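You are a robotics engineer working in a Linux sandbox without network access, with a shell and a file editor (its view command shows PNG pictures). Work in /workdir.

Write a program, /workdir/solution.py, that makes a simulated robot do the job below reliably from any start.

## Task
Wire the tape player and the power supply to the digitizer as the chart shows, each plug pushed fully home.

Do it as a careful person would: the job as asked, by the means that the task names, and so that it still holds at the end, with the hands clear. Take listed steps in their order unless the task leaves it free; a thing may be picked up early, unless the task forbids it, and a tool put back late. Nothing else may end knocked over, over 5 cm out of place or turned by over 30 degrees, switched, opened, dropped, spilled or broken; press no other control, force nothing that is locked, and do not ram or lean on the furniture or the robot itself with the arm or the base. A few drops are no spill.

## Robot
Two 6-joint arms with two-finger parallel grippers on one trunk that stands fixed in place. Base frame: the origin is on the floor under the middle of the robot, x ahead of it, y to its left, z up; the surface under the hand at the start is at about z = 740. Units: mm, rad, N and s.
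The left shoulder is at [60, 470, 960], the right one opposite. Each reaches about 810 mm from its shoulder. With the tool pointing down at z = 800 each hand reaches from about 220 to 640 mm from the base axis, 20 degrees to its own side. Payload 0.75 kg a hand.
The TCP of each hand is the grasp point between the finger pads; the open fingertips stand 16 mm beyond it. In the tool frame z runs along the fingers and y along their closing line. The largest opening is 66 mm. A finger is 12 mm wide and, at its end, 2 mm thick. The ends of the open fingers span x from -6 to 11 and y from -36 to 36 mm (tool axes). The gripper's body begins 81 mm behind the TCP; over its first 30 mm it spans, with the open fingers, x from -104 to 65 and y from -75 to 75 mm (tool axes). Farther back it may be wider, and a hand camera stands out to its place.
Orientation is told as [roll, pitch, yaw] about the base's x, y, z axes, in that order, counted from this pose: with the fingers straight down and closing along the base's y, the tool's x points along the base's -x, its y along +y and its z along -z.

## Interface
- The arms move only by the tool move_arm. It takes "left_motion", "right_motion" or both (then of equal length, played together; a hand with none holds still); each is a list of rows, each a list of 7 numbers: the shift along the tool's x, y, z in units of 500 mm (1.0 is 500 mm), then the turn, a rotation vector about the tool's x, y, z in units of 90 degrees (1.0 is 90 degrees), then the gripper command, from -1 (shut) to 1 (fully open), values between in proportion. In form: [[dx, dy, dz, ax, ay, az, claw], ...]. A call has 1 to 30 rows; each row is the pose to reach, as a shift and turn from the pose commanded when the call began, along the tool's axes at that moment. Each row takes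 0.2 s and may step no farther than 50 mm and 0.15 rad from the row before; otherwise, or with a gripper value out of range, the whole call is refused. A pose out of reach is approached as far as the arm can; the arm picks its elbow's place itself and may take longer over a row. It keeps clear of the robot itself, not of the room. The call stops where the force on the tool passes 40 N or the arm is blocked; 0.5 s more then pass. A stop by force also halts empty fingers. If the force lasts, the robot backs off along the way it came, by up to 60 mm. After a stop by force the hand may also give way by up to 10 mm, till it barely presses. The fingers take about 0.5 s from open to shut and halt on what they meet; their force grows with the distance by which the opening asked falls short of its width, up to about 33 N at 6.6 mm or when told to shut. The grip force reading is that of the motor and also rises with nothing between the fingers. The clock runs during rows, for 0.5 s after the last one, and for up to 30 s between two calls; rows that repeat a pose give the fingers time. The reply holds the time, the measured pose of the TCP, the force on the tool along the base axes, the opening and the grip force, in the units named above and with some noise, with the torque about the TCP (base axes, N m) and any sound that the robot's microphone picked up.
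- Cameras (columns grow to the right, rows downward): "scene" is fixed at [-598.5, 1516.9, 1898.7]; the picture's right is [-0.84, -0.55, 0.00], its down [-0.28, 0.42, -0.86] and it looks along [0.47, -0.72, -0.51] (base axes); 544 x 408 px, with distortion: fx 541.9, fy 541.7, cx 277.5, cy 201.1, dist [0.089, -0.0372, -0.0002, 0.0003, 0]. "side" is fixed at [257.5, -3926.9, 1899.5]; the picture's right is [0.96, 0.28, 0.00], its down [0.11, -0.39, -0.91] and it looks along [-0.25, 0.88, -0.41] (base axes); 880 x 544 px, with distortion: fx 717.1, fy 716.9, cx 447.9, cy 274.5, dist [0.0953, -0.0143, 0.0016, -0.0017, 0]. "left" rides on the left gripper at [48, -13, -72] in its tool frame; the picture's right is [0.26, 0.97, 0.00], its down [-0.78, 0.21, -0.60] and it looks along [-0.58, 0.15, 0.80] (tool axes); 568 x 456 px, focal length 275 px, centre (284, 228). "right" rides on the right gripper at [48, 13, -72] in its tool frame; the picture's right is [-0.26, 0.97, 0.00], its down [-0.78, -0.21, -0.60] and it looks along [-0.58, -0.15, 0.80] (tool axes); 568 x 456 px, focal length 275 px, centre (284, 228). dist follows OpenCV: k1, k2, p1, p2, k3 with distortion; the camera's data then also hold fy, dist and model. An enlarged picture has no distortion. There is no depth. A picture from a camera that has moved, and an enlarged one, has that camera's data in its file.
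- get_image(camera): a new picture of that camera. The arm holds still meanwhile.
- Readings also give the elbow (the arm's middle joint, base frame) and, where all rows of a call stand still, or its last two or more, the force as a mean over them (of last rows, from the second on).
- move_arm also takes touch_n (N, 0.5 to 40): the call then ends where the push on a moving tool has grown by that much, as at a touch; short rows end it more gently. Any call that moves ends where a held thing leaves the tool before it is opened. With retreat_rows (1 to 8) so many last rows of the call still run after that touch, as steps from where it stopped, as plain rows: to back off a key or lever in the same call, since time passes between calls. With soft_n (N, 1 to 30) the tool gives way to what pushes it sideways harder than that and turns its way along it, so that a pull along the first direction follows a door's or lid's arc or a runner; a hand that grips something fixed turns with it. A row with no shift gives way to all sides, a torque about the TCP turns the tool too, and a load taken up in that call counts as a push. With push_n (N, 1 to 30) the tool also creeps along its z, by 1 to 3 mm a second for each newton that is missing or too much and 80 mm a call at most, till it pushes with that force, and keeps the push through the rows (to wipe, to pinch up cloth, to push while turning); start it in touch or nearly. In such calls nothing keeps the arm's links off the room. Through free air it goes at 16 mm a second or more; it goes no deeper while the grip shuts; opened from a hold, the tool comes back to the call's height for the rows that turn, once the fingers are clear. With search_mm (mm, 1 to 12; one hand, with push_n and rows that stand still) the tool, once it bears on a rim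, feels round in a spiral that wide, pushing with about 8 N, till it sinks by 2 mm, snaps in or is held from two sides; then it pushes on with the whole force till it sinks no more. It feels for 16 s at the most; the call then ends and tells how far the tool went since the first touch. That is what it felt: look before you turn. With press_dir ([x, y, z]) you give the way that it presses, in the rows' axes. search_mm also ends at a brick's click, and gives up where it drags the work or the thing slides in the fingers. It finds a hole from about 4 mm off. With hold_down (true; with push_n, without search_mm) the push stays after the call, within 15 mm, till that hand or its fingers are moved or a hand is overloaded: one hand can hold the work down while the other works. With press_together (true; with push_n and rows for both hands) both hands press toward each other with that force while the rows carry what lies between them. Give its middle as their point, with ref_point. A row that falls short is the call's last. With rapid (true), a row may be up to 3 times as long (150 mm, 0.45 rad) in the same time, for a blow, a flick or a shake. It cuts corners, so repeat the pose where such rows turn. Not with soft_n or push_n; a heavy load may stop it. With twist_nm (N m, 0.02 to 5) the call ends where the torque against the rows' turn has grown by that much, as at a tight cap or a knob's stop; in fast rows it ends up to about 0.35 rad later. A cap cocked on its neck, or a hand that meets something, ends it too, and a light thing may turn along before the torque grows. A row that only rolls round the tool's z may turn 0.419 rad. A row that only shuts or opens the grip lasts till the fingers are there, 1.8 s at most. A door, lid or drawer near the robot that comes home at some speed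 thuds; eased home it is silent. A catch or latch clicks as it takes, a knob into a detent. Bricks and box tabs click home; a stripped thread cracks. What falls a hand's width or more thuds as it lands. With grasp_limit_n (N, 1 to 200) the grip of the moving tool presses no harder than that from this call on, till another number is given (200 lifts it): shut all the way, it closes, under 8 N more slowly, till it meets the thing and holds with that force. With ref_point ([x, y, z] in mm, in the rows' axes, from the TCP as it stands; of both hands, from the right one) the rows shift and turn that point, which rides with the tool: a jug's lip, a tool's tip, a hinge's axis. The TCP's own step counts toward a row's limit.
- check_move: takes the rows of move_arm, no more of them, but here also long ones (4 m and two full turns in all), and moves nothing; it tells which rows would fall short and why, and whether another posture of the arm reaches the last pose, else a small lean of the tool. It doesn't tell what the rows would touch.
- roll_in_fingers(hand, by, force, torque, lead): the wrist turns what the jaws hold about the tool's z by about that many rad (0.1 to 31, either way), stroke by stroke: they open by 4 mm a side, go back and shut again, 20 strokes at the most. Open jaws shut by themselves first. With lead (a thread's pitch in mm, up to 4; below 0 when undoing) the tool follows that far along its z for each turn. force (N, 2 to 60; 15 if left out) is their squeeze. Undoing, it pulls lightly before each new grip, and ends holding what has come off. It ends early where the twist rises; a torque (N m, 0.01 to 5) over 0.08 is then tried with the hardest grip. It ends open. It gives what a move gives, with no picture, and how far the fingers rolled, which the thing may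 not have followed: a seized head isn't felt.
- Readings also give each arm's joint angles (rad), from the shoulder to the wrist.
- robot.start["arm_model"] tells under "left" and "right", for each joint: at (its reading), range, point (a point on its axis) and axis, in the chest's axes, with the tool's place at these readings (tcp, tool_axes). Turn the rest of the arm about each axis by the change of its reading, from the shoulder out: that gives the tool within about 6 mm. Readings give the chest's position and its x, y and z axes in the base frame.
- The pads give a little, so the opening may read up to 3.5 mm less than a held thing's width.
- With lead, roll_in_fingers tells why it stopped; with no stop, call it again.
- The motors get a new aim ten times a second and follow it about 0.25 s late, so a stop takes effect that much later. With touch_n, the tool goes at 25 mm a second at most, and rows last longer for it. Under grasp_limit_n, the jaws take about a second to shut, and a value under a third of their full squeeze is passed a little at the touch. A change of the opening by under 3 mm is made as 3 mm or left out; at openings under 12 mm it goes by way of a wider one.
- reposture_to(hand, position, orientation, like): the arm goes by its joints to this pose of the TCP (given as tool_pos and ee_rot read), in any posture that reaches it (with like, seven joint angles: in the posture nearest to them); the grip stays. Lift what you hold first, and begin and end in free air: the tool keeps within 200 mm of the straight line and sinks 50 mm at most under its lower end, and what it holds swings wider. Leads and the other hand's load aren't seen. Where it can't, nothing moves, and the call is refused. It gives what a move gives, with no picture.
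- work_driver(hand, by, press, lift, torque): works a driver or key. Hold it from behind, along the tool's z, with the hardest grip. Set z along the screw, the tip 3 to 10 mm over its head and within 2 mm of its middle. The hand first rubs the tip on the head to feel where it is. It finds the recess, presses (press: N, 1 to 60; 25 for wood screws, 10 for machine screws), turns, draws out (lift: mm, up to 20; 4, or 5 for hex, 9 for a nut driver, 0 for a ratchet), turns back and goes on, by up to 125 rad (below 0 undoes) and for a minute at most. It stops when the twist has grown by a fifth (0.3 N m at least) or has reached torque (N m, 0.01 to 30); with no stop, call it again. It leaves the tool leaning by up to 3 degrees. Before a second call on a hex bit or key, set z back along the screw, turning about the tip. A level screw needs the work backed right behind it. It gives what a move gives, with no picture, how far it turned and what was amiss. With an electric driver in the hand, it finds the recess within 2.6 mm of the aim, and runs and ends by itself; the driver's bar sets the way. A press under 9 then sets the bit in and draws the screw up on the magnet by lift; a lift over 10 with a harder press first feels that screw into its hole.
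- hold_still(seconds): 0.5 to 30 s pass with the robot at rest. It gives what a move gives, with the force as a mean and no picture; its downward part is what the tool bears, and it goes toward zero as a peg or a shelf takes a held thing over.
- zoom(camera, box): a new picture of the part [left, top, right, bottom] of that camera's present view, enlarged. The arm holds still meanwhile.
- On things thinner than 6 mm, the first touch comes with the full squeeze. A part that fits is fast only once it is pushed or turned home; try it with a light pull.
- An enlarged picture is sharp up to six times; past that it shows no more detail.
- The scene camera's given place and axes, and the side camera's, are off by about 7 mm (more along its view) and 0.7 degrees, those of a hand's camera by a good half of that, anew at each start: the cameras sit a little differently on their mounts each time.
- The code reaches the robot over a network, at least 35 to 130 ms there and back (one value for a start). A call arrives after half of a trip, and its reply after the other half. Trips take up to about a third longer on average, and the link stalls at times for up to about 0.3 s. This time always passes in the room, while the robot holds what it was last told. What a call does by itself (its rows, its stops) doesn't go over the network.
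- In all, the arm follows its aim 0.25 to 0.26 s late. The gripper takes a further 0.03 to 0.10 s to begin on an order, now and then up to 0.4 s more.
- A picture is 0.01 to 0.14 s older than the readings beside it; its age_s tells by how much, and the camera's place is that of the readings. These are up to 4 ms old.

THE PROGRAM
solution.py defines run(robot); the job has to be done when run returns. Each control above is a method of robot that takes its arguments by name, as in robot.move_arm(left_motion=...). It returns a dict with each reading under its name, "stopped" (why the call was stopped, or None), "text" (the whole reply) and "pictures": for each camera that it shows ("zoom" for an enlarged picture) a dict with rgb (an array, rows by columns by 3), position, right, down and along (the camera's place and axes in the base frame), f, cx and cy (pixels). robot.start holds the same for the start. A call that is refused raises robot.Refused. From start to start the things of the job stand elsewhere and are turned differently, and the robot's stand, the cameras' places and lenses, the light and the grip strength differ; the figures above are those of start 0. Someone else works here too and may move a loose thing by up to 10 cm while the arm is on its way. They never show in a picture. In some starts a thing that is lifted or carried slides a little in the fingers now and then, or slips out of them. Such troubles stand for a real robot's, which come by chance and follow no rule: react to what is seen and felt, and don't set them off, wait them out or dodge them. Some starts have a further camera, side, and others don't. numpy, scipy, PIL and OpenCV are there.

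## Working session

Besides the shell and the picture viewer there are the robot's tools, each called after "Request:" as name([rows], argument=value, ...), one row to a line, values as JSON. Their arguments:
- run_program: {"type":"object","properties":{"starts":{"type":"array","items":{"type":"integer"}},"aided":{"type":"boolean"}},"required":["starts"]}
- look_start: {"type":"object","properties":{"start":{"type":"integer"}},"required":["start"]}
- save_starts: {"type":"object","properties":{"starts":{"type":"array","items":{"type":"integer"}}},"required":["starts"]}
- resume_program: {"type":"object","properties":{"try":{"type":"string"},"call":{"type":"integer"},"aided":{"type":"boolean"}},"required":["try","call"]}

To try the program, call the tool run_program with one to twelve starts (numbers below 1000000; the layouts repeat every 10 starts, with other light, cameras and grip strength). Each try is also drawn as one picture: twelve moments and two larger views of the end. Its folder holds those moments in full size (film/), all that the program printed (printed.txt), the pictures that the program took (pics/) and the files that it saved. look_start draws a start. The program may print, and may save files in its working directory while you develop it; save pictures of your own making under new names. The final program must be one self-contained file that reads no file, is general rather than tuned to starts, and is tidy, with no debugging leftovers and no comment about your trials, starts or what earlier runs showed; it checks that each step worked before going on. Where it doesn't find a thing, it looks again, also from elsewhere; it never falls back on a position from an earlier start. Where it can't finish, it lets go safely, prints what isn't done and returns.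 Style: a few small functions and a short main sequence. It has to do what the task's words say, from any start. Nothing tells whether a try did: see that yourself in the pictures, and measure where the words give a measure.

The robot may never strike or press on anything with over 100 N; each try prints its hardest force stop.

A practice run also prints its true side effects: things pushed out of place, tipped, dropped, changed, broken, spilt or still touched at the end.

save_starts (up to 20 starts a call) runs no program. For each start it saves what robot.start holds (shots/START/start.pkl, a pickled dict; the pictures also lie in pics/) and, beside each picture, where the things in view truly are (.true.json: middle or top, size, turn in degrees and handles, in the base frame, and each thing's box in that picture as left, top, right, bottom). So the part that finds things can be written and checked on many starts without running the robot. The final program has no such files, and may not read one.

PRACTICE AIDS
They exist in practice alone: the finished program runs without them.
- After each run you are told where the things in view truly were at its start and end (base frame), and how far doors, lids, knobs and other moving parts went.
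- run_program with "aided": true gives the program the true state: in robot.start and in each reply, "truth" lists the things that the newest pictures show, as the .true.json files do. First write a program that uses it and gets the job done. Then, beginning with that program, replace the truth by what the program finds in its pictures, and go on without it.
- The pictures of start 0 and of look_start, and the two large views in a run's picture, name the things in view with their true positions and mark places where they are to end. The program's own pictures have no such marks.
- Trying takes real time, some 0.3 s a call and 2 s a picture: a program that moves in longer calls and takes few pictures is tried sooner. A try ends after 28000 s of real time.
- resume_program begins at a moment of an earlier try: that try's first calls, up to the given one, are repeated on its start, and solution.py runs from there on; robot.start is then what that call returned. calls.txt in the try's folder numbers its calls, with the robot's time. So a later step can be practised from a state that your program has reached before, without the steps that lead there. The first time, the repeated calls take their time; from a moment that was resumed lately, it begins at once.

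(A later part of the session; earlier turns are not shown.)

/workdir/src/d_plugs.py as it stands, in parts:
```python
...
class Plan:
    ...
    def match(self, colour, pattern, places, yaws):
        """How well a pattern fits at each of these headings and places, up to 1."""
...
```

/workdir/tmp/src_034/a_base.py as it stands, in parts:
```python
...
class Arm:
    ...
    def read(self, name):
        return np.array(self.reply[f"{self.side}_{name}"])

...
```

```bash
cd /workdir && for s in 35 36 37 38 39; do echo "== $s"; python3 dev/nn.py runs/037_start$s | cut -c1-380 | head -24; done; for r in 029 030 031 032 033 034; do for d in runs/${r}_*; do echo -n "$d:$(tail -1 $d/printed.txt | cut -c1-12) "; done; echo; done
```

```text
== 35
[58] calibration 50 3 6 742 find(141,0.89,0.55,d=62,41)
[114] JOB yellow [365 2 749] left 42 digitizer |[119] pick 32.01 0.0 0.0| h0.6 find roll20 -13.4 -3.8 0.7(-2,1) 1.0(-2,-0) 0.6(-2,2) h0.2 |[145] !! move_arm stopped in row 1 (left hand): the held thing left the tool; | |[145] TROUBLE stopped in row 1 (left hand): the held thing left the tool; the comma|
[176] JOB yellow [452 -96 749] right 16 digitizer |[180] pick 24.0 10.0 0.0| |[186] descended 1.66 [0.3 0.7 1.1]| find roll10 -11.5 -2.9(-2,-2) -3.3 1.5 3.9 7.6 SNAP p15d1:30.4 6.5(-2,-1)<29>
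[244] JOB white [302 -5 749] right 16 digitizer |[247] pick 39.4 0.0 0.0| find(169,0.92,0.0,d=-13,-1) roll0 -12.5 -4.0 2.7 3.3 6.3 6.4 6.6 p19d1:18.2 7.3<14> 6.3 -2.7 -2.7 -3.4(-0,-1) -3.6(1,4) -4.0(-1,-2) -2.6(-2,-2) -3.2 1.1 1.8 7.5 p15d0:20.4 10.2<17> -1.1(2,3) -1.2(2,3) -4.3(2,2) -3.8 0.8 2.3 7.4 p17d1:17.8 10.0<10> gap[dig w]5.1 |[361] AGAIN white digitizer right| gap[dig 
[398] JOB black [ 269 -123 749] right 24 digitizer |[403] pick 32.01 -20.0 0.0| |[411] descended 4.23 [ 1.9 -1.7 2.7]| find roll0 -12.8 -4.0 2.7 4.1 4.9 p15d1:18.3 h0.6 6.8<13> -2.6 -2.5 -3.1 2.4 4.1 4.9 p15d0:20.3 6.2<15> -3.0 -2.5(-0,-1) -4.1 1.9 3.8 5.1 p13d1:14.3 5.9<8> gap[dig b]5.3 |[483] AGAIN black digitizer right| gap[dig b]5.2 5.4 p13d1:15.8 5.9<10> -1.7(-1,-2) -1.9(-
[805] JOB red [ 239 -106 749] right 24 digitizer |[808] pick 32.01 -10.0 0.0| |[816] descended 2.61 [1.2 0. 1.7]| find roll-10 -14.6 -3.4 3.5 6.1 8.6 SNAP p17d1:15.5 14.9
[878] JOB yellow [598 130 749] left 24 tape player |[880] pick 24.0 -20.0 0.0| find roll0 -12.6 -2.8(-0,1) -3.5 2.8 4.0 6.7 8.2 p25:12.0 11.9 3.1 -4.1(0,-4) -3.9(0,-4) -3.3 2.8 4.2 5.5 7.4 p25:9.5 9.2 0.2 0.3 -3.3 2.8 3.6 4.6 5.5 7.0 p25:8.2 7.1 gap[tap y]7.9 |[988] AGAIN yellow tape player left| gap[tap y]1.5q0.51 6.6 7.2 SNAP p21:12.3 12.7
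[1019] JOB white [544 166 749] left 24 tape player |[1021] pick 24.0 -10.0 0.0| find roll0 -13.1 -2.2 3.0 4.5 7.8 |[1052] !! move_arm stopped in row 1 (left hand): the force on the tool passed i| |[1055] TROUBLE stopped in row 1 (left hand): the force on the tool passed its limit | gap[tap w]6.8q0.64 |[1057] AGAIN white tape player left| gap[tap w]6.5q0.66 |[1068] descended 6.6
[1176] JOB black [511 -41 749] right 24 power supply find roll0 -12.3 -3.3 2.6 4.0 3.8 h0.6 5.2 SNAP p17d1:15.0 h0.5 10.0<5>
[1221] JOB red [575 186 749] left 24 tape player |[1225] pick 24.0 -10.0 0.0| |[1234] descended 2.53 [-0.7 1. -1.7]| find roll10 -12.6 -3.6 2.8 4.0 6.7 8.2 SNAP p17:12.2 12.7
[1265] JOB white [376 75 753] left 24 tape player find roll0 -14.0 -4.1(2,-1) -2.7 3.5 6.4 8.4 |[1304] !! move_arm stopped in row 1 (left hand): the held thing left the tool; | |[1307] TROUBLE stopped in row 1 (left hand): the held thing left the tool; the comma| gap[tap w]5.1 |[1309] AGAIN white tape player left| gap[tap w]5.2 |[1320] descended 4.36 [ 0.9 -1. 3. ]| 8.6 p25:9.3
[1606] JOB white [439 91 752] right 24 digitizer |[1608] pick 39.4 20.0 0.0| |[1617] descended 6.73 [0.9 2.8 4.5]| |[1617] TROUBLE the fingers did not get down|
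[1629] JOB white [440 90 755] right 24 digitizer |[1633] pick 32.01 20.0 0.0| |[1641] descended 4.71 [0.2 1.3 3.2]| find roll0 h0.5 -15.4 h0.5 -9.2 h0.5 -13.4<2> -9.0 -9.0 -11.2 -11.1 |[1665] laying down [ 375. -187.2 749.4] -11.62| |[1670] TROUBLE the white plug did not go into the digitizer|
[1699] JOB white [ 377 -184 752] right 24 digitizer find roll0 -15.2 h0.5 -11.0 -7.6 h0.6 -6.4 h0.6 -6.9 h0.6 -6.9 h0.6 -7.0 |[1740] laying down [ 413.9 -128.1 749.4] -12.93| |[1745] TROUBLE the white plug did not go into the digitizer|
[1760] JOB white [ 410 -128 749] right 24 digitizer find roll0 -14.6 h0.6 -10.6 h0.6 -10.1 h0.5 -10.4 h0.6 -10.5 h0.6 -11.8 h0.6 -10.6 |[1811] laying down [ 394.4 -187.2 749.4] -17.21| |[1816] TROUBLE the white plug did not go into the digitizer|
[1831] JOB white [ 393 -179 749] right 24 digitizer find roll0 -15.1 h0.5 -13.5 h0.6 -13.7<2> -15.6<2> |[1864] !! move_arm stopped in row 7 (right hand): the force on the tool passed | |[1865] laying down [ 413.9 -128.1 749.4] -18.56| |[1870] TROUBLE stopped in row 7 (right hand): the force on the tool passed its limit|
[1885] JOB white [ 425 -128 749] right 24 digitizer |[1896] descended 2.19 [1.9 1.9 0.9]| find roll0 -15.6 -15.0 -15.3 -15.1 -14.8 -14.9 -15.0 |[1940] laying down [ 413.9 -187.2 749.4] -17.84| |[1945] TROUBLE the white plug did not go into the digitizer|
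[1960] JOB white [ 422 -193 749] right 24 digitizer |[1962] pick 24.0 0.0 -0.17| find roll0 -14.3 -14.9 -14.9 -14.9 -15.1 -15.0 -15.1 |[2014] laying down [ 413.9 -128.1 749.4] -20.02| |[2019] TROUBLE the white plug did not go into the digitizer|
[2037] JOB white [ 430 -135 749] right 24 digitizer find roll0 -14.5 -14.0 -14.8 -15.0 -15.1 -14.9 -15.1 |[2091] laying down [ 433.3 -206.9 749.4] -19.53| |[2096] TROUBLE the white plug did not go into the digitizer|
[2111] JOB white [ 439 -211 753] right 24 digitizer |[2113] pick 24.0 0.0 -0.2| find roll0 -15.2 -14.7 -15.0 -14.8 -14.8 -15.1 -14.9 |[2166] laying down [ 413.9 -147.8 749.4] -20.0| |[2171] TROUBLE the white plug did not go into the digitizer|
[2186] JOB white [ 422 -153 755] right 24 digitizer find roll0 -15.4 -14.4 -14.5 -14.5 -14.5 -14.6 -14.6 |[2240] laying down [ 433.3 -206.9 749.4] -20.28| |[2245] TROUBLE the white plug did not go into the digitizer|
[2257] JOB white [ 443 -213 752] right 24 digitizer |[2259] pick 24.0 0.0 -0.22| find roll0 -14.7 -14.6 -14.6 -14.7 -14.7 -14.7 -15.0 |[2311] laying down [ 413.9 -147.8 749.4] -20.06| |[2316] TROUBLE the white plug did not go into the digitizer|
cpu 327 s, 716 pictures
== 36
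[58] calibration 44 2 10 736 find(147,0.92,0.6,d=-71,58)
[81] JOB yellow [ 409 -121 743] right 24 digitizer find roll0 -13.6 -1.5(1,3) -5.0(-0,-3) -3.0 3.3 5.2 7.6 SNAP p19d1:13.9 14.6
[140] JOB white [306 -28 745] right 16 digitizer find roll0 -15.6<2> -2.6 -3.1 3.2 5.9 7.5 p25d1:21.0(-6,0) 9.7<13> 0.6 0.7 -2.9 2.9 4.3 7.0 8.3 p25d0:21.6 9.1<12> -0.5 -0.5 -3.4 2.8 6.2 7.9 p25d1:19.2 8.2<11> gap[dig w]6.9 |[246] AGAIN white digitizer right| gap[dig w]7.2 8.5(-1,-3) p19d1:17.4 h0.6 9.9<8> 0.2(2,-2) 1.2(2,-2) -3.4 5.0 7.8(-0,-2) p17d0:18.6 10.8(-0,-2)<8> 0.8(3,
[321] JOB black [453 139 743] right 42 digitizer |[325] pick 32.01 -20.0 0.0| |[332] descended 5.78 [-0.3 2. 3.9]| find roll-10 -12.2 -1.5 3.8 4.9 STEADYl(0,-2,5;F25) p21:13.9 8.4<5> 1.0 0.4 -3.0 3.6 5.0 p23:13.7 6.1<7> -0.3 -0.3 -3.0 2.7 3.5 4.3 5.3 p25:10.5 7.5<4> gap[dig b]3.9 |[422] AGAIN black digitizer right| gap[dig b]3.9 6.6 STEADYl(0,-1,5;F25) p25:12.1(-1,2) 7.2<5> -0.
cpu 114 s, 232 pictures
== 37
[58] calibration 45 3 8 738 find(144,0.87,0.6,d=-27,25)
[122] JOB black [425 72 744] right 24 digitizer find roll0 -12.1 -1.1 -5.6(-1,-4) -2.8 3.3 4.9 STEADYl(1,-1,2;F29) p25:11.0 7.5<4> -0.1(3,1) -0.5(3,0) -3.6 3.7 4.5 p23:12.9 6.7<6> 0.8(2,0) 0.7(2,0) -4.4 3.1 4.6 p21:13.4 9.1<6>
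[241] JOB white [ 296 -258 744] right 24 digitizer find roll0 -16.3<2> -3.0 0.9 1.2 1.2 3.1 8.8 p17d1:20.6 10.4<12> 0.5(2,-0) 0.4(2,0) -1.8(1,4) -4.0(0,-2) -2.3 2.6 7.3 8.3 p23d0:19.3 11.1<9> 5.3<-2> -1.4(4,4) -1.0(3,5) -4.2(-0,-3) -4.4(-1,-2) -3.4 0.2 0.3 0.4 0.6 2.1 -5.3 -4.3 -3.1(0,2) 2.3 3.8 6.7 8.3 p25d1:19.1(-3,-1) 9.4<10> gap[dig w]4.9 |[386] AGAIN white digitizer right|
[455] JOB red [ 474 -175 744] right 24 digitizer |[457] TROUBLE the red plug does not lie as it did|
[457] JOB red [ 467 -194 744] right 24 digitizer find roll0 -13.4<2> -1.7 2.8 4.5 7.6 9.1 STEADYl(2,-1,4;F26) p21:17.9 11.5<6> 5.7 -0.7(6,4) -0.8(6,4) -3.0 2.5 4.3 7.2 SNAP p15:13.6 14.4
[549] JOB yellow [450 437 744] left 42 digitizer |[553] pick 24.0 -10.0 0.0| |[559] descended 2.19 [-0.2 -0.3 1.5]| find roll-20 -13.6 -3.6 3.7 5.2 8.8 STEADYr(1,0,5;F24) SNAP p15:15.2 14.4
[600] JOB black [ 364 -331 744] right 24 power supply find roll-20 -14.6<2> -2.6 -3.3 1.7 3.2 4.5 SNAP p17d1:9.9 9.0
[651] JOB white [312 255 744] left 24 tape player find roll10 -11.4 -2.8 3.5 4.4 7.7 SNAP p15:13.5 13.4
[694] JOB red [415 342 744] left 24 tape player find roll10 -11.9 -4.0 2.3 3.9 6.7 8.1 SNAP p21:12.8 13.4 gap[tap y]-1.5q0.14 gap[tap y]-1.2q0.15 gap[tap y]-1.6q0.14
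[792] JOB yellow [488 -43 744] left 24 tape player |[796] TROUBLE the yellow plug does not lie as it did|
[805] PULL yellow [489 -44 744] left [495 -2 744] 24 [-81 150 0 ] |[811] descended 2.15 [ 0.7 -0.5 1.5]| |[812] pinch 0.0| |[812] TROUBLE the fingers missed the yellow lead|
[824] PULL yellow [488 -44 744] left [497 -18 744] 24 [-83 146 0 ] |[830] descended 6.81 [ 2.5 -0.5 4.6]| |[830] TROUBLE the fingers did not get down|
[833] JOB yellow [489 -44 744] left 24 tape player find roll0 -12.6 -3.2(-2,-0) -2.5 2.7 4.3 4.5 6.5 7.2 p25:13.2 7.9<5> 6.7 6.4<-3> 6.1<-2> 6.3<-2> gap[tap y]7.5q0.66 |[897] AGAIN yellow tape player left| gap[tap y]7.4q0.67 7.4(1,-4) p25:18.9 8.3<10> 8.0 -1.7(-3,-1) -1.8(-3,-1) -2.6 2.6 3.6 6.6 8.0 p25:11.5 9.4<2> 0.7 0.8 -3.5(2,-1) -1.9 2.8 6.1 7.5 SNAP p17:12.2 12.3 gap[tap 
cpu 157 s, 321 pictures
== 38
[58] calibration 47 3 9 739 find(131,0.85,0.45,d=17,32)
[91] JOB yellow [ 328 -322 746 ] right 24 digitizer |[95] pick 32.01 0.0 0.0| find roll0 -10.9 -3.4 4.0 7.8 SNAP p15d1:15.8 13.9<2>
[134] JOB black [511 -27 746 ] right 24 digitizer h0.6 find roll0 -12.6 -3.7 3.1 5.0 SNAP p15d1:13.6 11.5<3>
[175] JOB white [ 305 -155 746 ] right 24 digitizer |[178] pick 24.0 -20.0 0.0| find roll0 -11.9 -3.0 -3.7 0.3 2.1 7.0 7.9 p19d1:18.2 8.5<14> -1.1 -1.1 -2.7(-1,-2) -3.7 2.6 6.4 7.5 SNAP p15d0:18.9 12.8<6>
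[270] JOB red [ 209 -216 746 ] right 24 digitizer |[273] pick 24.0 -20.0 0.0| |[281] descended 2.63 [ 0.8 -0.4 1.8]| find roll0 -12.8 -3.5 2.4 4.7 8.5 SNAP p15d1:15.1 14.0
[315] JOB black [ 238 -364 746 ] right 16 power supply |[319] pick 24.0 -20.0 0.0| |[325] descended 1.56 [1.1 0.4 0.9]| find roll-10 -12.8 -3.9 3.0 4.0 5.9 SNAP p13d1:11.1 10.8
[355] JOB red [591 181 746 ] left 24 False |[359] pick 24.0 -20.0 0.0| |[366] descended 1.94 [-0.2 0.7 1.3]| |[368] laying down [413.9 -69. 746. ] -21.95|
[381] JOB red [401 -59 748] right 16 tape player |[383] pick 24.0 0.0 -0.21| find roll54 -15.3<2> -4.0(0,-3) -2.9 1.8 4.1 4.4 6.7 6.5 p25:7.0 6.6 6.5 -1.4 -1.0 -4.1(2,0) 2.2 4.9 7.8 p25:9.7 9.2 -2.9 -2.7 -3.5 2.0 2.2 5.0(1,-2) 5.3(1,-1) 7.2 p25:7.8 7.2 gap[tap r]6.2 |[493] AGAIN red tape player right| gap[tap r]6.2 7.2 |[512] !! move_arm stopped in row 1 (right hand): the arm w
cpu 88 s, 197 pictures
== 39
[58] calibration 44 2 8 742 find(140,0.86,0.58,d=-52,38)
[73] JOB yellow [387 -29 748] left 24 digitizer find roll-10 -13.3 -2.9 0.4 0.3 -0.0 1.8 3.3 STEADYr(1,-0,3;F24) SNAP p25:13.2 13.0
[136] JOB black [456 69 748] right 24 digitizer |[140] pick 24.0 -10.0 0.0| find roll0 -12.8 -3.5 2.7 4.2 4.8 STEADYl(1,-1,2;F28) p17:12.7 7.2<5> 8.7 8.2<-2> 8.4 8.7<-3> gap[dig b]4.4 |[192] AGAIN black digitizer right| gap[dig b]4.4 4.9 STEADYl(1,-1,2;F23) SNAP p19:12.8 9.9<3>
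[222] JOB white [ 356 -234 748] right 24 digitizer |[225] pick 24.0 -10.0 0.0| find roll0 -14.6 -3.4 2.8 5.9 7.6 p21d1:17.5(-3,-0) 9.1<8> 1.0 1.0 -1.5(2,2) -2.9 0.2(-1,-3) -5.7 -3.0 2.7 6.2 7.5 p21d0:18.0(-2,0) 10.1<8> 0.3(2,2) 0.2(2,2) -4.6 3.1 7.1 8.6 p19d1:19.1(-2,-0) 8.9<10> gap[dig w]5.3 |[325] AGAIN white digitizer left| gap[dig w]5.3 8.5 STEADYr(0,-1,4;F26) SNAP p19:13.1
[359] JOB red [ 296 -238 748] right 24 digitizer find roll0 -12.7 -1.7(1,1) -3.2 1.0 1.0 3.0 4.6 7.7 STEADYl(2,-1,4;F26) SNAP p23:17.1 14.4<3>
[426] JOB black [ 385 -382 748] right 24 power supply |[430] TROUBLE the black plug does not lie as it did| |[462] TROUBLE the black lead can't be drawn clear|
[462] JOB yellow [383 88 748] left 24 tape player |[473] TROUBLE the fingers shut to 2.1 mm on the yellow plug|
[479] JOB yellow [387 92 748] left 24 tape player find roll0 -12.7 -2.8(-0,-2) -3.4 3.8 6.4 9.0 SNAP p17:14.4 14.2
[521] JOB white [353 143 748] left 24 tape player |[523] TROUBLE the white plug does not lie as it did|
[540] JOB red [338 321 748] left 24 tape player find roll10 -12.8 -2.8(-2,2) -3.1 4.4 6.2 7.6 SNAP p19:14.6 14.3
[596] PULL black [ 501 -141 748] right [492 -95 748] 34 [-136 -13 0 ] |[602] descended 4.42 [3.3 0.1 2.7]| |[603] pinch 3.1| |[605] drag held back 0.1| |[606] pulled 2.8|
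[618] JOB black [ 470 -124 751] right 24 power supply |[620] pick 24.0 0.0 -0.22| find roll-10 -12.0<-2> -2.8 2.0 3.2 3.9 4.7 SNAP p15d1:8.9 9.4 gap[tap w]-1.6q0.25 gap[tap w]-1.3q0.34 gap[tap w]-1.6q0.2
[731] PULL white [465 169 748] left [460 105 748] 24 [-124 -76 0 ] |[738] descended 2.42 [-0.2 0.3 1.7]| |[739] pinch 0.0| |[739] TROUBLE the fingers missed the white lead| gap[tap w]-1.6q0.26 gap[tap w]-1.0q0.3 gap[tap w]2.9q0.24
[810] PULL white [351 9 748] right [404 -72 748] 24 [ 9 -56 0 ] |[815] pinch 2.1| |[821] pulled 2.1| gap[tap w]-1.5q0.15 gap[tap w]-1.1q0.16 gap[tap w]-1.4q0.14
[881] JOB white [451 176 759] left 24 tape player |[883] pick 24.0 0.0 -0.57| find |[894] laying down [297.2 108.4 748.9] -0.62| |[899] TROUBLE the white plug can't go into the tape player as it is held|
[905] JOB white [286 118 748] left 24 tape player find roll10 -11.8 -3.9 3.1 5.4 8.8 SNAP p19:15.1 13.7 gap[tap r]0.4 gap[tap w]0.6 gap[tap y]0.8 gap[dig y]0.8 gap[dig w]0.9 gap[dig r]0.7 gap[dig b]0.0 gap[pow b]-0.4
cpu 150 s, 325 pictures
runs/029_start8: 
runs/030_start8: 
runs/031_start8:<run_path>.T 
runs/032_start8: 
runs/033_start8:Not done: to runs/033_start9:All plugs ar 
runs/034_start20:All plugs ar runs/034_start21:All plugs ar runs/034_start22:All plugs ar runs/034_start23:All plugs ar runs/034_start24:All plugs ar runs/034_start25:All plugs ar runs/034_start26:All plugs ar runs/034_start27:All plugs ar runs/034_start28:All plugs ar runs/034_start29:All plugs ar 
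```

```bash
cd /workdir && diff tmp/src_034/i_act.py src/i_act.py | grep -v "^>" | cut -c1-200; diff tmp/src_034/z_main.py src/z_main.py | grep -v "^>" | cut -c1-200
```

```text
33c33,34
<     fit = plug.fit_in(view, view.tool() @ held, play, view.finger_free([np.sign(view.arm.mount[1, 3])], .2))
---
117,118c118,119
< RIM, ENTERED, HOME_GAP, MOST_SHOVE = 1.3, 3., 2., 40.
< LEANING_PUSH, FIRM_PUSH, MOST_PUSH, LEAN, HOLDING_FORCE = 17., 20., 27., 2.5, 21.
---
124,125c125,126
<     def __init__(self, arm, plug, held, box, roll):
<         self.arm, self.plug, self.held, self.box, self.roll = arm, plug, held, box, roll
---
147c148
<         pushed = [level(carry(view.tool() @ held, np.array([gap, 0, 0])), heading(self.jack[:3, 0])) for gap in (3.5, 0)]
---
154d154
<         self.box.shoved += self.inside * (inv(self.jack) @ fit.pose())[0, 3]
161,162c161
<         """Shift the plug along the jack's axes, pushing it in and leaning on it with these forces, a row each."""
<         axes, pin = self.jack[:3, :3], carry(self.held, np.array([3, 0, 0]))
---
164,165c163,172
<         self.arm.send([self.arm.lead(axes @ shift * part, axes @ (push, 0, -lean), pin)
<                        for part, (push, lean) in zip(parts, forces)])
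---
174a182,183
185c194
<             self.push((forward, *np.subtract(aim, offset) * (not self.inside)), [(0, 0)] * 2 + [(push, 0)] * 3)
---
201c210
<         """Draw a plug that is not home out of the jack, lifting a little. True if it came."""
---
203c212
<             self.push((-self.tip()[0] / 2 - 3, 0, 0), [(0, -1)] + [(-pull, -2)] * 3 + [(0, 0)] * 2)
---
208,221c217,225
<     def go_home(self, lean):
<         """Push in strokes till the plug is heard to snap or seen to be home.
< 
<         Leaning on the plug keeps a light box from sliding, but too much of it jams the pin.
<         """
<         push, heard = LEANING_PUSH if lean else FIRM_PUSH, len(self.arm.heard)
<         for _ in range(5):
<             shoved, rising = self.box.shoved, [(2, 0), (4, lean / 2), (7, lean), (4 + push / 2, lean)]
<             self.push((2, 0, -.8 * bool(lean)), rising + [(push, lean)] * 2 + [(6, lean / 2), (4, 0), (4, 0)])
<             note("push", push, lean, self.tip()[0], self.tip()[1:])
<             seen = self.look()
<             if "snap" in self.arm.heard[heard:] or seen and self.tip()[0] > self.plug.pin - 1:
<                 return True
<             if not seen or self.box.shoved > MOST_SHOVE or lean and not (self.draw_out() and self.enter()):
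---
223,227c227,233
<             if self.box.shoved > shoved + 3:
<                 lean = min(lean + 1.5, 3.5)
<             else:
<                 push, lean = min(push + 3, MOST_PUSH), .6 * lean
<         return False
---
232,233c238
<     """Press a box onto the table with a hand's shut fingertips; gives whether they bear on it."""
<     top = carry(helper.tool_at(down), FINGERTIP)[2] - HOVER
---
241c246
<         yield abs(carry(helper.tool(), FINGERTIP)[2] - top) < 7
---
248,249c253,254
< def push_home(cell, insertion, may_swap):
<     """Push a plug home whose pin is in the jack, with the other hand holding a light box if it can.
---
251c256
<     If the box could be held only with the hands swapped, and that is allowed, the plug is just lodged.
---
253,265c258,261
<     arm, box, colour = insertion.arm, insertion.box, insertion.plug.colour
<     if not box.light:
<         return insertion.go_home(0)
<     steady = way_to_steady(cell, arm, arm.joints(), box, colour)
<     if steady:
<         with steadied(cell.other(arm), *steady) as firm:
<             return insertion.go_home(0 if firm else LEAN)
<     swapped = may_swap and grips_in_jack(cell, box, colour).get(cell.other(arm))
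<     if swapped and way_to_steady(cell, cell.other(arm), swapped.q, box, colour):
<         note("swap")
<         insertion.push((1, 0, 0), [(4, 0)] + [(8, 0)] * 3)
<         return False
<     return insertion.go_home(LEAN)
---
268c264
< def plug_in(cell, insertion, may_swap):
---
273c269
<             home = push_home(cell, insertion, may_swap)
---
303c299
<         way, jack = way_to_insert(cell, arm, box, plug.colour, held), box.jack(plug.colour)
---
324c320
<             insertion = Insertion(arm, plug, way.held, box, way.roll)
---
327c323
<             plug_in(cell, insertion, may_swap=True)
---
331c327
<     """Grip a plug that stands out of its jack, with an arm that the other can help, and push it home."""
---
336c332
<     arm = min(grips, key=lambda arm: (unhelped[arm], grips[arm].cost))
---
343c339
<     insertion = Insertion(arm, plug, look_in_hand(arm, plug, way.held), box, way.roll)
---
345c341
<         plug_in(cell, insertion, may_swap=False)
---
```

```bash
cd /workdir && cat > dev/strokes.py <<'EOF'
"strokes.py RUNPREFIX...: outcome of each stroke by kind"
import sys,re,glob,collections
num=lambda s:[float(x) for x in re.findall(r'-?\d+\.?\d*(?:e-?\d+)?',s)]
for pre in sys.argv[1:]:
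    T=collections.defaultdict(list)
    for d in sorted(glob.glob(f'runs/{pre}_*')):
        try: L=open(d+'/notes.txt').read().split('\n')
        except: continue
        job=None
        for i,l in enumerate(L):
            m=re.match(r'\[(\d+)\] (\S+)(.*)',l)
            if not m: continue
            k,r=m[2],m[3]
            if k in('JOB','AGAIN'):
                col=r.split()[0]; box='tape' if 'tape' in r else 'sup' if 'supply' in r else 'dig'
                side='L' if 'left' in r else 'R'; job=[col,box,side,'free',0]; snap=False
            if k=='steady': job[3]='held'
            if k=='heard' and 'snap' in r: snap=True
            if k=='push':
                nxt=[x for x in L[i+1:i+4]]
                s=snap or any('snap' in x for x in nxt[:2]); snap=False
                t=[num(x.split('tip')[1]) for x in nxt if '] tip' in x]
                shove=t[0][5] if t else 0
                job[4]+=1
                if job[4]<=1: T[(job[1],job[3],'barrel' if job[0]=='black' else 'phono')].append((s,shove,d[-2:]+job[0][0]+job[2]))
    print('==',pre)
    for k,v in sorted(T.items()): print(k,f'{sum(a for a,*_ in v)}/{len(v)}',' '.join(f"{n}{'+' if a else '-'}{b:.0f}" for a,b,n in v))
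EOF
python3 dev/strokes.py 034 037; ls runs | cut -c1-3 | uniq -c | tr '\n' ' '
```

```text
== 034
('dig', 'free', 'barrel') 1/17 28bR-4 28bR-5 28bR-7 28bR-9 28bR-6 28bR-6 28bR-8 28bR-5 28bR-6 28bR-8 28bR-8 28bR-8 28bR-7 28bR-8 28bR-8 28bR-6 28bR+5
('dig', 'free', 'phono') 3/7 21rR-2 21rR-1 21rR-2 28yR+2 28wR-2 28wR+2 28rR+1
('dig', 'held', 'barrel') 5/11 20bR-1 21bR+1 22bR+3 23bL-1 24bR+4 25bL-0 25bL-0 25bL+1 26bR-3 27bR-1 29bR+2
('dig', 'held', 'phono') 19/34 20yL+1 20wR+0 20rR+0 21wR-13 21wL+0 21rR-0 21rR-0 21rR+0 21yL+0 22yL-0 22wL--0 22rR+1 23wL-1 23rR+3 23yL--0 23yL-1 24yL-0 24yL+-0 24wL-0 24wL-0 24rR+0 25yL-0 25wL+1 25rL-6 25rL-1 26yL+0 26wR+1 26rR+0 27yL+0 27wR-10 27rR+0 29yL+0 29wR+-0 29rR+0
('sup', 'free', 'barrel') 7/9 20bR+-0 21bR+0 22bR+-0 24bR-2 25bR+0 26bR+1 27bR-0 28bR+0 29bR+0
('sup', 'held', 'barrel') 0/2 23bL-0 23bL--0
('tape', 'free', 'phono') 26/33 20wL+0 20rL+0 20yL+0 21yL+0 21wL+0 21rL+0 22yL-0 22wL+1 22rL-1 23yL+-0 23wL+-0 23rL+-1 23yL-0 24yL+0 24wL--0 24rL-0 25yL+-0 25wL+0 25rL+-0 25wL-0 26yL--0 26yL+-0 26wL+1 26rL+0 27yL+0 27wL+0 27rL+0 28yR+-0 28rR+-0 28wR+0 29yL+0 29wL+-0 29rL+-0
== 037
('dig', 'free', 'barrel') 2/11 32bR-10 32bR-11 32bR-8 35bR-13 35bR-10 35bR-20 35bR-13 35bR-12 35bR-8 38bR+3 48bR+-0
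('dig', 'free', 'phono') 9/37 31yR+1 32yR-17 32wR-11 32rR+10 32wR-20 32wR-17 32wR-22 32wR+2 33wR-14 33wR-20 33wR-14 33wR-23 34wR-13 35yR+29 35wR-14 35wR+4 35rR+0 36yR+0 36wR-13 36wR-8 37wR-12 37wR-9 38yR+2 38wR-14 38rR+1 39wR-8 48yR-10 48yR-8 48yR-11 48yR-12 48yR-14 48yR-9 48yR-17 48yR-15 48yR-11 48yR-14 48yR-8
('dig', 'held', 'barrel') 5/19 30bR-6 30bR-8 31bR-9 31bR-8 31bR-7 31bR-7 31bR-5 31bR+1 33bL+1 34bR+2 36bR-5 36bR-5 36bR-8 36bR-5 37bR-4 37bR+4 39bR-5 39bR+3 57bR-7
('dig', 'held', 'phono') 15/18 30yL+3 30wR+0 30rR+0 31rR+6 31wR+0 32yL+0 33rR-16 33yL-1 34yL+0 34rR+0 37rR-6 37yL+1 39yL+-0 39wL+1 39rR+3 57yL+0 57wR+1 57rR+1
('sup', 'free', 'barrel') 10/10 30bR+1 31bR+11 32bR+1 33bR+13 34bR+-0 35bR+5 37bR+0 38bR+0 39bR+0 57bR+0
('tape', 'free', 'phono') 18/30 30yL+-0 30wL+1 30rL+0 31yL-0 31rL+0 31wL+1 32wL-0 32yR--0 32wL-1 32rL-1 32rL+-0 33wL+0 34yL+-0 34wL-0 35yL-0 35yL+0 35wL-0 35rL+-0 35wL-0 37wL+0 37rL+-0 37yL-5 37yL-10 38rR-0 39yL+0 39rL+0 39wL+0 57yL+-0 57wL+0 57rL+1
      1 002       1 003       1 004       1 005       1 006       1 007      10 008       2 009       2 010       1 011       1 012       3 013       5 014       1 015       1 016       1 017       1 018       1 019      10 020       1 021       1 022       1 023       1 024       1 025       1 026       1 027       1 028       1 029       1 030       1 031       1 032       2 033      10 034       1 035       1 036      12 037 
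```

```bash
cd /workdir && cat src/f_cell.py src/h_plan.py
```

```text
# ---------------------------------------------------------------- the work place

# Points of the gripper in the tool frame: its rail, the two housings and the wrist; then a finger.
GRIPPER = np.vstack([block((-18, 20), (-75, 75), (-93, -70), 20), block((-104, -55), (-24, 24), (-133, -102), 20),
                     block((38, 65), (-26, 26), (-90, -66), 20), block((-33, 33), (-33, 33), (-200, -93), 40)])
FINGER_RIBS = np.array([[(-2, 2, 16), (8.3, 2, 16), (3, 2, 16)], [(-18, 9, -30), (15, 9, -30), (0, 25, -30)],
                        [(-23, 16, -45), (21, 16, -45), (0, 32, -45)], [(-23, 26, -70), (21, 26, -70), (0, 32, -70)]])
FINGER_POINTS = np.vstack([np.linspace(a, b, n).reshape(-1, 3) for a, b, n in zip(FINGER_RIBS, FINGER_RIBS[1:], (12, 4, 4))])
LOWER_VIEW = unit(np.array([0., -.4, 1.]))
LOWER_HALVES = [(0, 0, 310, 248), (258, 0, 568, 248)]
TUCKED = (-.35, 1.9, 0, 1.3)
TRAVEL_HEIGHT, LINK_RADIUS = 140., 45.


def limbs(arm, q, opening):
    """Points on an arm's fingers, on its gripper and along the middle of its links."""
    T, joints, _ = arm.chain(q)
    fingers = np.vstack([(FINGER_POINTS + (0, opening / 2, 0)) * (1, side, 1) for side in (-1, 1)])
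    links = np.vstack([np.linspace(joints[1], joints[2], 6)[2:], np.linspace(joints[2], joints[4], 7)[1:]])
    return carry(T, fingers), carry(T, GRIPPER), links


def apart(these, those):
    """The least gap between the limbs of two arms."""
    radii = (0, 0, LINK_RADIUS)
    return min(cdist(a, b).min() - r - s for a, r in zip(these, radii) for b, s in zip(those, radii))


def rest_posture(arm):
    return arm.solve(hand((270, 470 * np.sign(arm.shoulder[1]), 1080), 0))


class Cell:
    """The robot and what it knows of the things before it."""

    def __init__(self, robot):
        self.robot, self.table = robot, TABLE
        self.arms = [Arm(robot, "left"), Arm(robot, "right")]
        self.boxes = self.player, self.digitizer, self.supply = make_boxes()
        self.plugs, self.cables, self.tried_grips, self.tried_pulls, self.doubts = [], {}, [], [], []
        self.rng = np.random.default_rng(0)
        self.places = block((200, 900), (-660, 660), (TABLE, TABLE), 20)
        self.interest, self.clutter = np.zeros(len(self.places)), np.zeros(len(self.places))

    def loose(self, colour):
        return [plug for plug in self.plugs if plug.colour == colour]

    def open_boxes(self, colour):
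        return [box for box in self.boxes if colour in box.jacks and colour not in box.filled]

    def next_box(self, colour):
        """Where a lead goes next: to the digitizer first, for the finished leads will hang over those ends."""
        return min(self.open_boxes(colour), key=lambda box: box is not self.digitizer)

    def open_jacks(self):
        return [(box, colour) for box in self.boxes for colour in box.jacks if colour not in box.filled]

    def filled_jacks(self):
        return [(box, colour) for box in self.boxes for colour in box.jacks if colour in box.filled]

    def gaps(self, points):
        """How far these points are from the boxes, the chart behind them and the robot's plank."""
        gaps = [np.hypot(*np.maximum(points[:, [0, 2]] - (PLANK_FRONT, PLANK_TOP), 0).T)]
        gaps += [box.distance(points) for box in self.boxes if box.frame is not None]
        if self.digitizer.frame is not None:
            x, y, z = carry(inv(self.digitizer.frame), points).T
            gaps.append(np.max([165 + .25 * z - x, z - 300, y - 220], axis=0))
        return np.min(gaps, axis=0)

    def room(self, arm, q, opening=OPENING):
        """The least gap between the arm and anything that it must not touch."""
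        fingers, body, links = limbs(arm, q, opening)
        return min(self.gaps(np.vstack([fingers, body])).min(), self.gaps(links).min() - LINK_RADIUS,
                   body[:, 2].min() - self.table - 4, links[:, 2].min() - self.table - LINK_RADIUS)

    def strain(self, arm, q, opening=OPENING, gap=2.):
        """How awkward a posture is: 0 when it is easy, infinite when it is out of the question."""
        if q is None:
            return np.inf
        inside = min(np.minimum(a - arm.limits[:, 0], arm.limits[:, 1] - a).min() for a in (q, q - arm.offset))
        margins = np.array([q[2] - .5, q[4] - .35, inside - .02, self.room(arm, q, opening) - gap])
        return np.inf if margins.min() < 0 else 2 * (np.maximum(1 - margins / (.6, .5, .15, 12), 0) ** 2).sum()

    def above(self, arm, q, height):
        """The posture with the tool raised to this height over the table, drawn in if need be."""
        T = arm.tool_at(q)
        rise, inward = max(0, self.table + height - T[2, 3]), unit((arm.shoulder - T[:3, 3]) * (1, 1, 0))
        for share in (0, .2, .4, .8):
            up = arm.solve(pose(rise * (UP + share * inward)) @ T, q)
            if up is not None and up[2] > min(q[2], .7) - .05:
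                return up
        return q

    def travel(self, arm, q):
        """Go to these joint angles over the things on the table, drawing the arm in if need be."""
        a, b = (self.above(arm, end, TRAVEL_HEIGHT) for end in (arm.joints(), q))
        rooms = [self.room(arm, between) for between in np.linspace(a, b, 10)]
        way = [a, b, q]
        if min(rooms) < min(15, rooms[0] - 2, rooms[-1] - 2):
            way[1:1] = [np.r_[end[0], TUCKED, end[5]] if arm.opening else self.above(arm, end, 210) for end in (a, b)]
        arm.follow(way, stride=40 if arm.opening else 30)
        if arm.astray or np.abs(arm.joints() - q).max() > .06:
            note("RESYNC", (arm.joints() - q) * 1000)
            arm.reposture(q)
        if np.abs(arm.joints() - q).max() > .12:
            raise Trouble(f"the {arm.side} arm did not get through")

    def park(self, arm):
        rest, arm.opening = rest_posture(arm), OPENING
        if np.abs(arm.joints() - rest).max() > .1:
            self.travel(arm, rest)
            arm.reposture(rest)

    def other(self, arm):
        return self.arms[arm is self.arms[0]]

    def use(self, arm):
        self.park(self.other(arm))
        return arm

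    def face(self, point, distance, yaw, pitch, arms=None):
        """Bring a hand's camera to look at a point, as nearly in this way as is easy; gives the arm."""
        options = []
        for arm, turn, lean in itertools.product(arms or self.arms, (0, -25, 25, -55, 55, -90, 90), (0, 15, 30)):
            T = aimed(arm, point, distance, yaw + turn * DEG, pitch + lean * DEG)
            q = arm.solve(raised(T, max(0, self.table + 115 - T[2, 3])))
            cost = self.strain(arm, q, gap=15) + abs(turn) / 30 + lean / 15
            if cost < np.inf:
                options.append((cost + np.linalg.norm(arm.tool()[:3, 3] - point) / 600, arm, q))
        if not options:
            raise OutOfReach("no arm can look there")
        _, arm, q = min(options, key=lambda option: option[0])
        arm.opening = OPENING
        self.travel(self.use(arm), q)
        return arm


def aimed(arm, point, distance, yaw, pitch, roll=0.):
    """The tool pose from which the camera has a point in the part of its view below the fingers."""
    T = hand((0, 0, 0), yaw, pitch, roll)
    return pose(point - carry(T @ arm.mount, distance * LOWER_VIEW)) @ T


# ---------------------------------------------------------------- finding the boxes

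def spot_boxes(cell):
    """First, rough frames of the tape player and the digitizer."""
    wanted = [cell.player, cell.digitizer]
    for side, pitch, yaw in itertools.product((1, -1), (28, 12), (-20, -50, 10, 40)):
        arm = cell.use(cell.arms[side < 0])
        cell.travel(arm, arm.solve(hand((290, 70 * side, 1030), yaw * DEG, pitch * DEG)))
        for part in LOWER_HALVES + [(142, 60, 426, 288)]:
            for box, fit in spot_by_jacks(arm.look(part), wanted, cell.table).items():
                box.frame = upright(fit.pose(), cell.table)
        if all(box.frame is not None for box in wanted):
            return
    raise Trouble("the tape player and the digitizer were not both found")


def calibration_poses(cell, arm, count):
    """Poses that look at the jacks in such different postures that they tell most about the arm."""
    rng, options = cell.rng, []
    for box in [cell.player, cell.digitizer] * 150:
        middle = box.jack("white")[:3, 3]
        yaw = heading(box.frame[:3, 0]) + rng.uniform(-70, 70) * DEG
        T = aimed(arm, middle, rng.uniform(200, 330), yaw, rng.uniform(0, 55) * DEG, rng.uniform(-35, 35) * DEG)
        faces = -unit(carry(inv(box.jack("white")), (T @ arm.mount)[:3, 3]))[0] > .55
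        q = arm.solve(T) if faces and T[2, 3] > cell.table + 140 else None
        if cell.strain(arm, q, gap=35) < 2.5:
            to_jack = inv(box.jack("white")) @ T
            J = np.hstack([adjoint(to_jack) @ arm.chain(q)[2], adjoint(to_jack @ arm.mount), np.eye(6)[:, [0, 1, 5]]])
            options.append((q, J / spread(.6, .2)[:, None]))
    info, chosen = np.diag(np.r_[ARM_PLAY, 20, 20, .1] ** -2), []
    while options and len(chosen) < count:
        q, J = options.pop(np.argmax([np.linalg.slogdet(info + J.T @ J)[1] for _, J in options]))
        info += J.T @ J
        chosen.append(q)
    return sorted(chosen, key=lambda q: q[5])


def calibrate_arms(cell):
    """Learn each arm's joint offsets and camera mount from its views of the two larger boxes."""
    wanted, views = [cell.player, cell.digitizer], []
    for arm in cell.arms:
        cell.use(arm)
        for q in calibration_poses(cell, arm, 8):
            cell.travel(arm, q)
            views += [arm.look(), arm.look((142, 0, 426, 228))]
    sightings = [item for view in views for item in spot_by_jacks(view, wanted, cell.table).items()]
    cell.table, misses = calibrate(cell.arms, sightings, cell.table)
    fits = [(box, Fit(view, box.outline, box.frame, spread(3, 1), 4)) for view in views for box in wanted]
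    sightings = [(box, fit) for box, fit in fits if fit.count > 50 and fit.quality > .6]
    cell.table, misses = calibrate(cell.arms, sightings, cell.table)
    note("calibration", len(sightings), np.median(misses), misses.max(), cell.table)


def locate(cell, box):
    """Find a box at or near its last frame, from one side after another."""
    last = box.frame
    for aside, turn in ((0, 0), (-90, 20), (90, -20), (-180, -15), (180, 15)):
        box.frame = last @ pose((0, aside, 0))
        point, yaw = carry(box.frame, np.array([0, 0, JACK_HEIGHT])), heading(last[:3, 0]) + turn * DEG
        if box.find_in(cell.face(point, 280, yaw, 25 * DEG).look_at(point, 1.3)):
            return
    box.frame = last
    raise Trouble(f"the {box.name} was not found")


# ---------------------------------------------------------------- choosing the grips

PITCHES = np.array([24, 33, 42, 16, 50]) * DEG
PICK_ROLLS = np.array([0, 10, -10, 20, -20]) * DEG
PICK_SKEWS = np.array([0, 20, -20, 35, -35]) * DEG
PINCH_SKEWS = np.array([0, 25, -25, 45, -45]) * DEG
JACK_ROLLS = np.array([0] + [sign * roll for roll in (10, 20, 30, 38, 44, 49, 54) for sign in (1, -1)]) * DEG
PICK_OPENING, RELEASE_OPENING = 24., 20.
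FINGERTIP, HOVER = np.array([0, 0, 16.]), 8.
PULL, HAND_OVER = 10., 12.
SHORTEST_CABLE, LONGEST_TRAIL = 300., 220.

Way = collections.namedtuple("Way", "cost q opening held roll")


def rolled(frame, roll):
    return frame @ pose(turn=(roll, 0, 0))


def hold(pitch, roll=0., spare=1.):
    """A plug's frame in the tool's, when gripped with the fingertips that much over the table."""
    z = 16 * np.cos(pitch) + 8.3 * np.sin(pitch) + (8.5 * np.sin(abs(roll)) + spare - PLUG_RADIUS) / np.cos(roll)
    return inv(hand(GRIPPED + (3.2 / np.cos(pitch) - z * np.tan(pitch), 0, z), 0, pitch))


def cheapest(options):
    """The option whose first item is least, or None if that is infinite."""
    best = min(options, key=lambda option: option[0], default=(np.inf,))
    return best if best[0] < np.inf else None


def swing(arm, a, b):
    """The cost of the hand's turn about the vertical between two postures; a long turn would loop a lead."""
    turn = 0 if a is None or b is None else abs((b - a)[[0, 5]] @ arm.axes[[0, 5], 2])
    return turn if turn < 210 * DEG else np.inf


def best_way(cell, arm, options, goal=None, gap=2.):
    """The best of these options, each a cost of its own, the plug's frame, its roll, its hold and the opening."""
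    ways = []
    for cost, frame, roll, held, opening in options:
        if all(way.cost > cost for way in ways):
            q = arm.solve(rolled(frame, roll) @ inv(held))
            ways.append(Way(cost + cell.strain(arm, q, opening, gap) + swing(arm, q, goal), q, opening, held, roll))
    return cheapest(ways)


def way_to_grip(cell, arm, place, pitch, spare, rolls, skews, goal=None):
    """The best way to grip what lies along the x axis of a frame, at its origin. A skew grip turns it."""
    return best_way(cell, arm, [(6 * (abs(roll) + abs(skew)), place @ pose(turn=UP * skew) @ pose(-GRIPPED), roll,
                                 hold(pitch, roll, spare), PICK_OPENING + 22 * abs(np.tan(skew)))
                                for skew in skews for roll in rolls], goal)


def way_to_pick(cell, arm, plug, pitch, goal, skews=PICK_SKEWS):
    """The best way to grip a lying plug and go on to a goal posture; the fingertips stay over the cables beside it."""
    spare, rolls = (4., [0]) if plug.crowded else (1., PICK_ROLLS)
    return way_to_grip(cell, arm, plug.frame @ pose(GRIPPED), pitch, spare, rolls, skews, goal)


def way_to_insert(cell, arm, box, colour, held, gap=2.):
    """The best way to bring a held plug home in a jack."""
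    options = [(2 * abs(roll), box.jack(colour), roll, held, RELEASE_OPENING) for roll in JACK_ROLLS]
    return best_way(cell, arm, options, gap=gap)


def ways_to_insert(cell, box, colour):
    ways = {(arm, pitch): way_to_insert(cell, arm, box, colour, hold(pitch)) for arm in cell.arms for pitch in PITCHES}
    return {grip: way for grip, way in ways.items() if way}


def way_to_steady(cell, arm, q, box, colour):
    """The other arm's postures over a box and just short of pressing on it, while this one is in posture q."""
    helper, busy, options = cell.other(arm), limbs(arm, q, RELEASE_OPENING), []
    for x, y in itertools.product((25, 55), np.linspace(-1, 1, 5) * (box.width / 2 - 18)):
        spot = carry(box.frame, np.array([x, y, box.height + HOVER]))
        for turn, pitch, spin in np.array(list(itertools.product((0, -30, 30), (20, 35, 50, 65), (0, -60, 60)))) * DEG:
            down = helper.solve(hand(spot, heading(spot - helper.shoulder) + turn, pitch) @ pose(-FINGERTIP, UP * spin))
            options.append((cell.strain(helper, down, 0, 0) + abs(y - box.jacks[colour]) / 40 + abs(turn) + abs(spin) / 2, down))
    for cost, down in sorted(options, key=lambda option: option[0]):
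        if cost > 9:
            return None
        over = cell.above(helper, down, box.height + 80)
        way = np.vstack([np.linspace(down, over, 3), np.linspace(over, rest_posture(helper), 8)])
        fingers, body, _ = limbs(helper, down, 0)
        if (min(cell.player.distance(fingers).min(), cell.gaps(body).min()) > HOVER + 6
                and all(apart(busy, limbs(helper, between, 0)) > 40 for between in way)
                and all(cell.room(helper, between, 0) > 20 for between in way[2:])):
            return over, down


def grips_in_jack(cell, box, colour):
    """For each arm that can do so, the best way to grip a plug that is in a jack."""
    filled, box.filled = box.filled, box.filled - {colour}
    ways = sorted(ways_to_insert(cell, box, colour).items(), key=lambda item: -item[1].cost - item[0][1])
    box.filled = filled
    return {arm: way for (arm, _), way in ways}


def colours_due(cell):
    """The ways into the jacks whose turn it is, by colour; a plug that would be in another's way waits."""
    jacks = [(box, colour) for box, colour in cell.open_jacks() if box is cell.digitizer] or cell.open_jacks()
    ways = {colour: ways_to_insert(cell, box, colour) for box, colour in jacks}

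    def rooms(box, colour):
        others = [ways[other] for other in box.jacks if other != colour and ways.get(other)]
        return np.array([max(cell.room(arm, way.q, way.opening) for (arm, _), way in other.items()) for other in others])

    def hinders(box, colour):
        before = rooms(box, colour)
        box.filled.add(colour)
        after = rooms(box, colour)
        box.filled.remove(colour)
        return (after < np.minimum(before - .5, 6)).any()
    return {colour: ways[colour] for box, colour in jacks if not hinders(box, colour)} or ways


def span(cell, colour):
    """From the jack that a lead goes to next to its other one."""
    box = cell.next_box(colour)
    other = next(other for other in cell.boxes if colour in other.jacks and other is not box)
    return (other.jack(colour) - box.jack(colour))[:3, 3]


def is_far_end(cell, plug):
    """Whether the lead would cross itself with this plug in the jack that it goes to next."""
    return any((plug.middle() - end.middle()) @ span(cell, plug.colour) > 0 for end in cell.loose(plug.colour))


def jobs(cell, plug, ways, skews=PICK_SKEWS):
    """Each way to grip a plug: cost, arm, pitch, and the posture at the jack if it can go there by one of these ways."""
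    for arm, pitch in itertools.product(cell.arms, PITCHES):
        options, way = [(HAND_OVER, None)], ways.get((arm, pitch))
        options += [(way.cost - cheapest(ways.values()).cost, way.q)] if way else []
        for cost, goal in options:
            pick = way_to_pick(cell, arm, plug, pitch, goal, skews)
            if not pick:
                break
            yield cost + .6 * pick.cost + 3 * abs(pitch - PITCHES[0]) + 2 * plug.crowded, arm, pitch, goal


def effort(cell, colour, place, yaw, ways):
    """What it would cost to take a plug that lay like this to its jack."""
    plug = Plug(colour, level(place, yaw) @ pose(-MIDDLE))
    return min((cost for cost, *_ in jobs(cell, plug, ways, [0])), default=np.inf)


def awkwardness(cell, colour, points):
    """How badly these places suit a loose plug: it should lie free, well on the table and near its jack."""
    front = carry(cell.next_box(colour).jack(colour), np.array([-150, 0, 0]))
    out = np.min([box.distance(points) for box in cell.boxes], axis=0)
    return (3 * nearness(points, cell.places, 30) @ cell.clutter - 3 * nearness(points, front, 250)[:, 0]
            + 5 * (1 - ramp(cell.gaps(points + 40 * UP), 30, 100)) + 20 * ramp(out, 170, 220))


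def on_leash(cell, colour, points, start, spare):
    """Which points a part of a lead, with that much cable beyond it, can go to with no pull on a seated plug."""
    free = np.ones(len(points), bool)
    for box in (box for box in cell.boxes if colour in box.filled):
        spans = np.linalg.norm(np.vstack([points, start]) - carry(box.jack(colour), np.array([-60, 0, -30])), axis=1)
        free = spans[:-1] < max(spans[-1] - 10, SHORTEST_CABLE - 60 - spare)
    return free


def open_points(cell):
    points = cell.places * (1, 1, 0) + (cell.table + PLUG_RADIUS) * UP
    return points[(cell.gaps(points + 40 * UP) > 50) & (np.min([box.distance(points) for box in cell.boxes], axis=0) < 230)]


def ways_to_lay(cell, arm, colour, held, takers):
    """Place, heading and posture of ways to lay the held plug down for one of these arms, the best first."""
    now, points = arm.tool() @ held, open_points(cell)
    points = points[on_leash(cell, colour, points, now[:3, 3], 0)]
    reaches = cdist(points, [taker.shoulder for taker in takers or cell.arms]).min(axis=1)
    costs = awkwardness(cell, colour, points) + np.linalg.norm(points - now[:3, 3], axis=1) / 400
    costs += 8 * ramp(reaches, 580, 740)
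    for place, turn in itertools.product(points[np.argsort(costs)[:240:3]], (0, 45, -45, 90, -90, 135, -135)):
        yaw = heading(now[:3, 0]) + turn * DEG
        q = arm.solve(level(place + 2 * UP, yaw) @ pose(-MIDDLE) @ inv(held))
        if cell.strain(arm, q, PICK_OPENING) < 2 and swing(arm, q, arm.joints()) < np.pi:
            yield place, yaw, q


def way_to_lay(cell, arm, colour, held):
    """The place and posture to lay the held plug down so that it is easy to take to its jack."""
    ways, options = ways_to_insert(cell, cell.next_box(colour), colour), []
    for place, yaw, q in itertools.islice(ways_to_lay(cell, arm, colour, held, {taker for taker, _ in ways}), 120):
        options.append((min(effort(cell, colour, place, yaw, ways), 99) + len(options) / 30, place, q))
        if cheapest(options)[0] < 4 + len(options) / 10:
            break
    if not options:
        raise Trouble(f"there is no place for the {colour} plug")
    return cheapest(options)[1:]


def shifts_to_pull(cell, end, start):
    """Cost and shift of the best pulls from a point of a lead that draw its end into the open."""
    trail, goals = np.linalg.norm(start - end.middle()), open_points(cell)
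    spans = np.linalg.norm(goals - end.middle(), axis=1)
    goals = goals[on_leash(cell, end.colour, goals, start, trail) & (spans > trail + 50) & (spans < trail + 170)]
    ways = unit(goals - end.middle())
    costs = awkwardness(cell, end.colour, goals - trail * ways) + np.linalg.norm(goals - start, axis=1) / 100
    costs += 3 * np.maximum(ways @ end.frame[:3, 0] + .3, 0)
    return [(costs[k], goals[k] - start) for k in np.argsort(costs)[:30:3]]


def ways_to_pull(cell, end, frames):
    """Cost, arm, grip, shift and frame of pulls on those of these parts of a lead that lie nearest to its end."""
    for frame in sorted(frames, key=lambda frame: np.linalg.norm(frame[:3, 3] - end.middle())):
        start = frame[:3, 3]
        if np.linalg.norm(start - end.middle()) > LONGEST_TRAIL:
            return
        extra = np.linalg.norm(start - end.middle()) / 40 + 4 * nearness(start, cell.tried_pulls, 15).sum()
        for arm in cell.arms:
            grips = [way_to_grip(cell, arm, frame @ pose(turn=UP * turn), pitch, -.5, [0], PINCH_SKEWS)
                     for turn in (0, np.pi) for pitch in np.array([10, 25, 40]) * DEG]
            grip = cheapest(filter(None, grips))
            for cost, shift in shifts_to_pull(cell, end, start) if grip else ():
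                way = [arm.solve(pose(shift * part + 15 * UP) @ arm.tool_at(grip.q), grip.q) for part in (.3, .6, 1)]
                if all(cell.strain(arm, q, PICK_OPENING) < 6 for q in way):
                    yield cost + extra + grip.cost / 2, arm, grip, shift, frame
                    break
```

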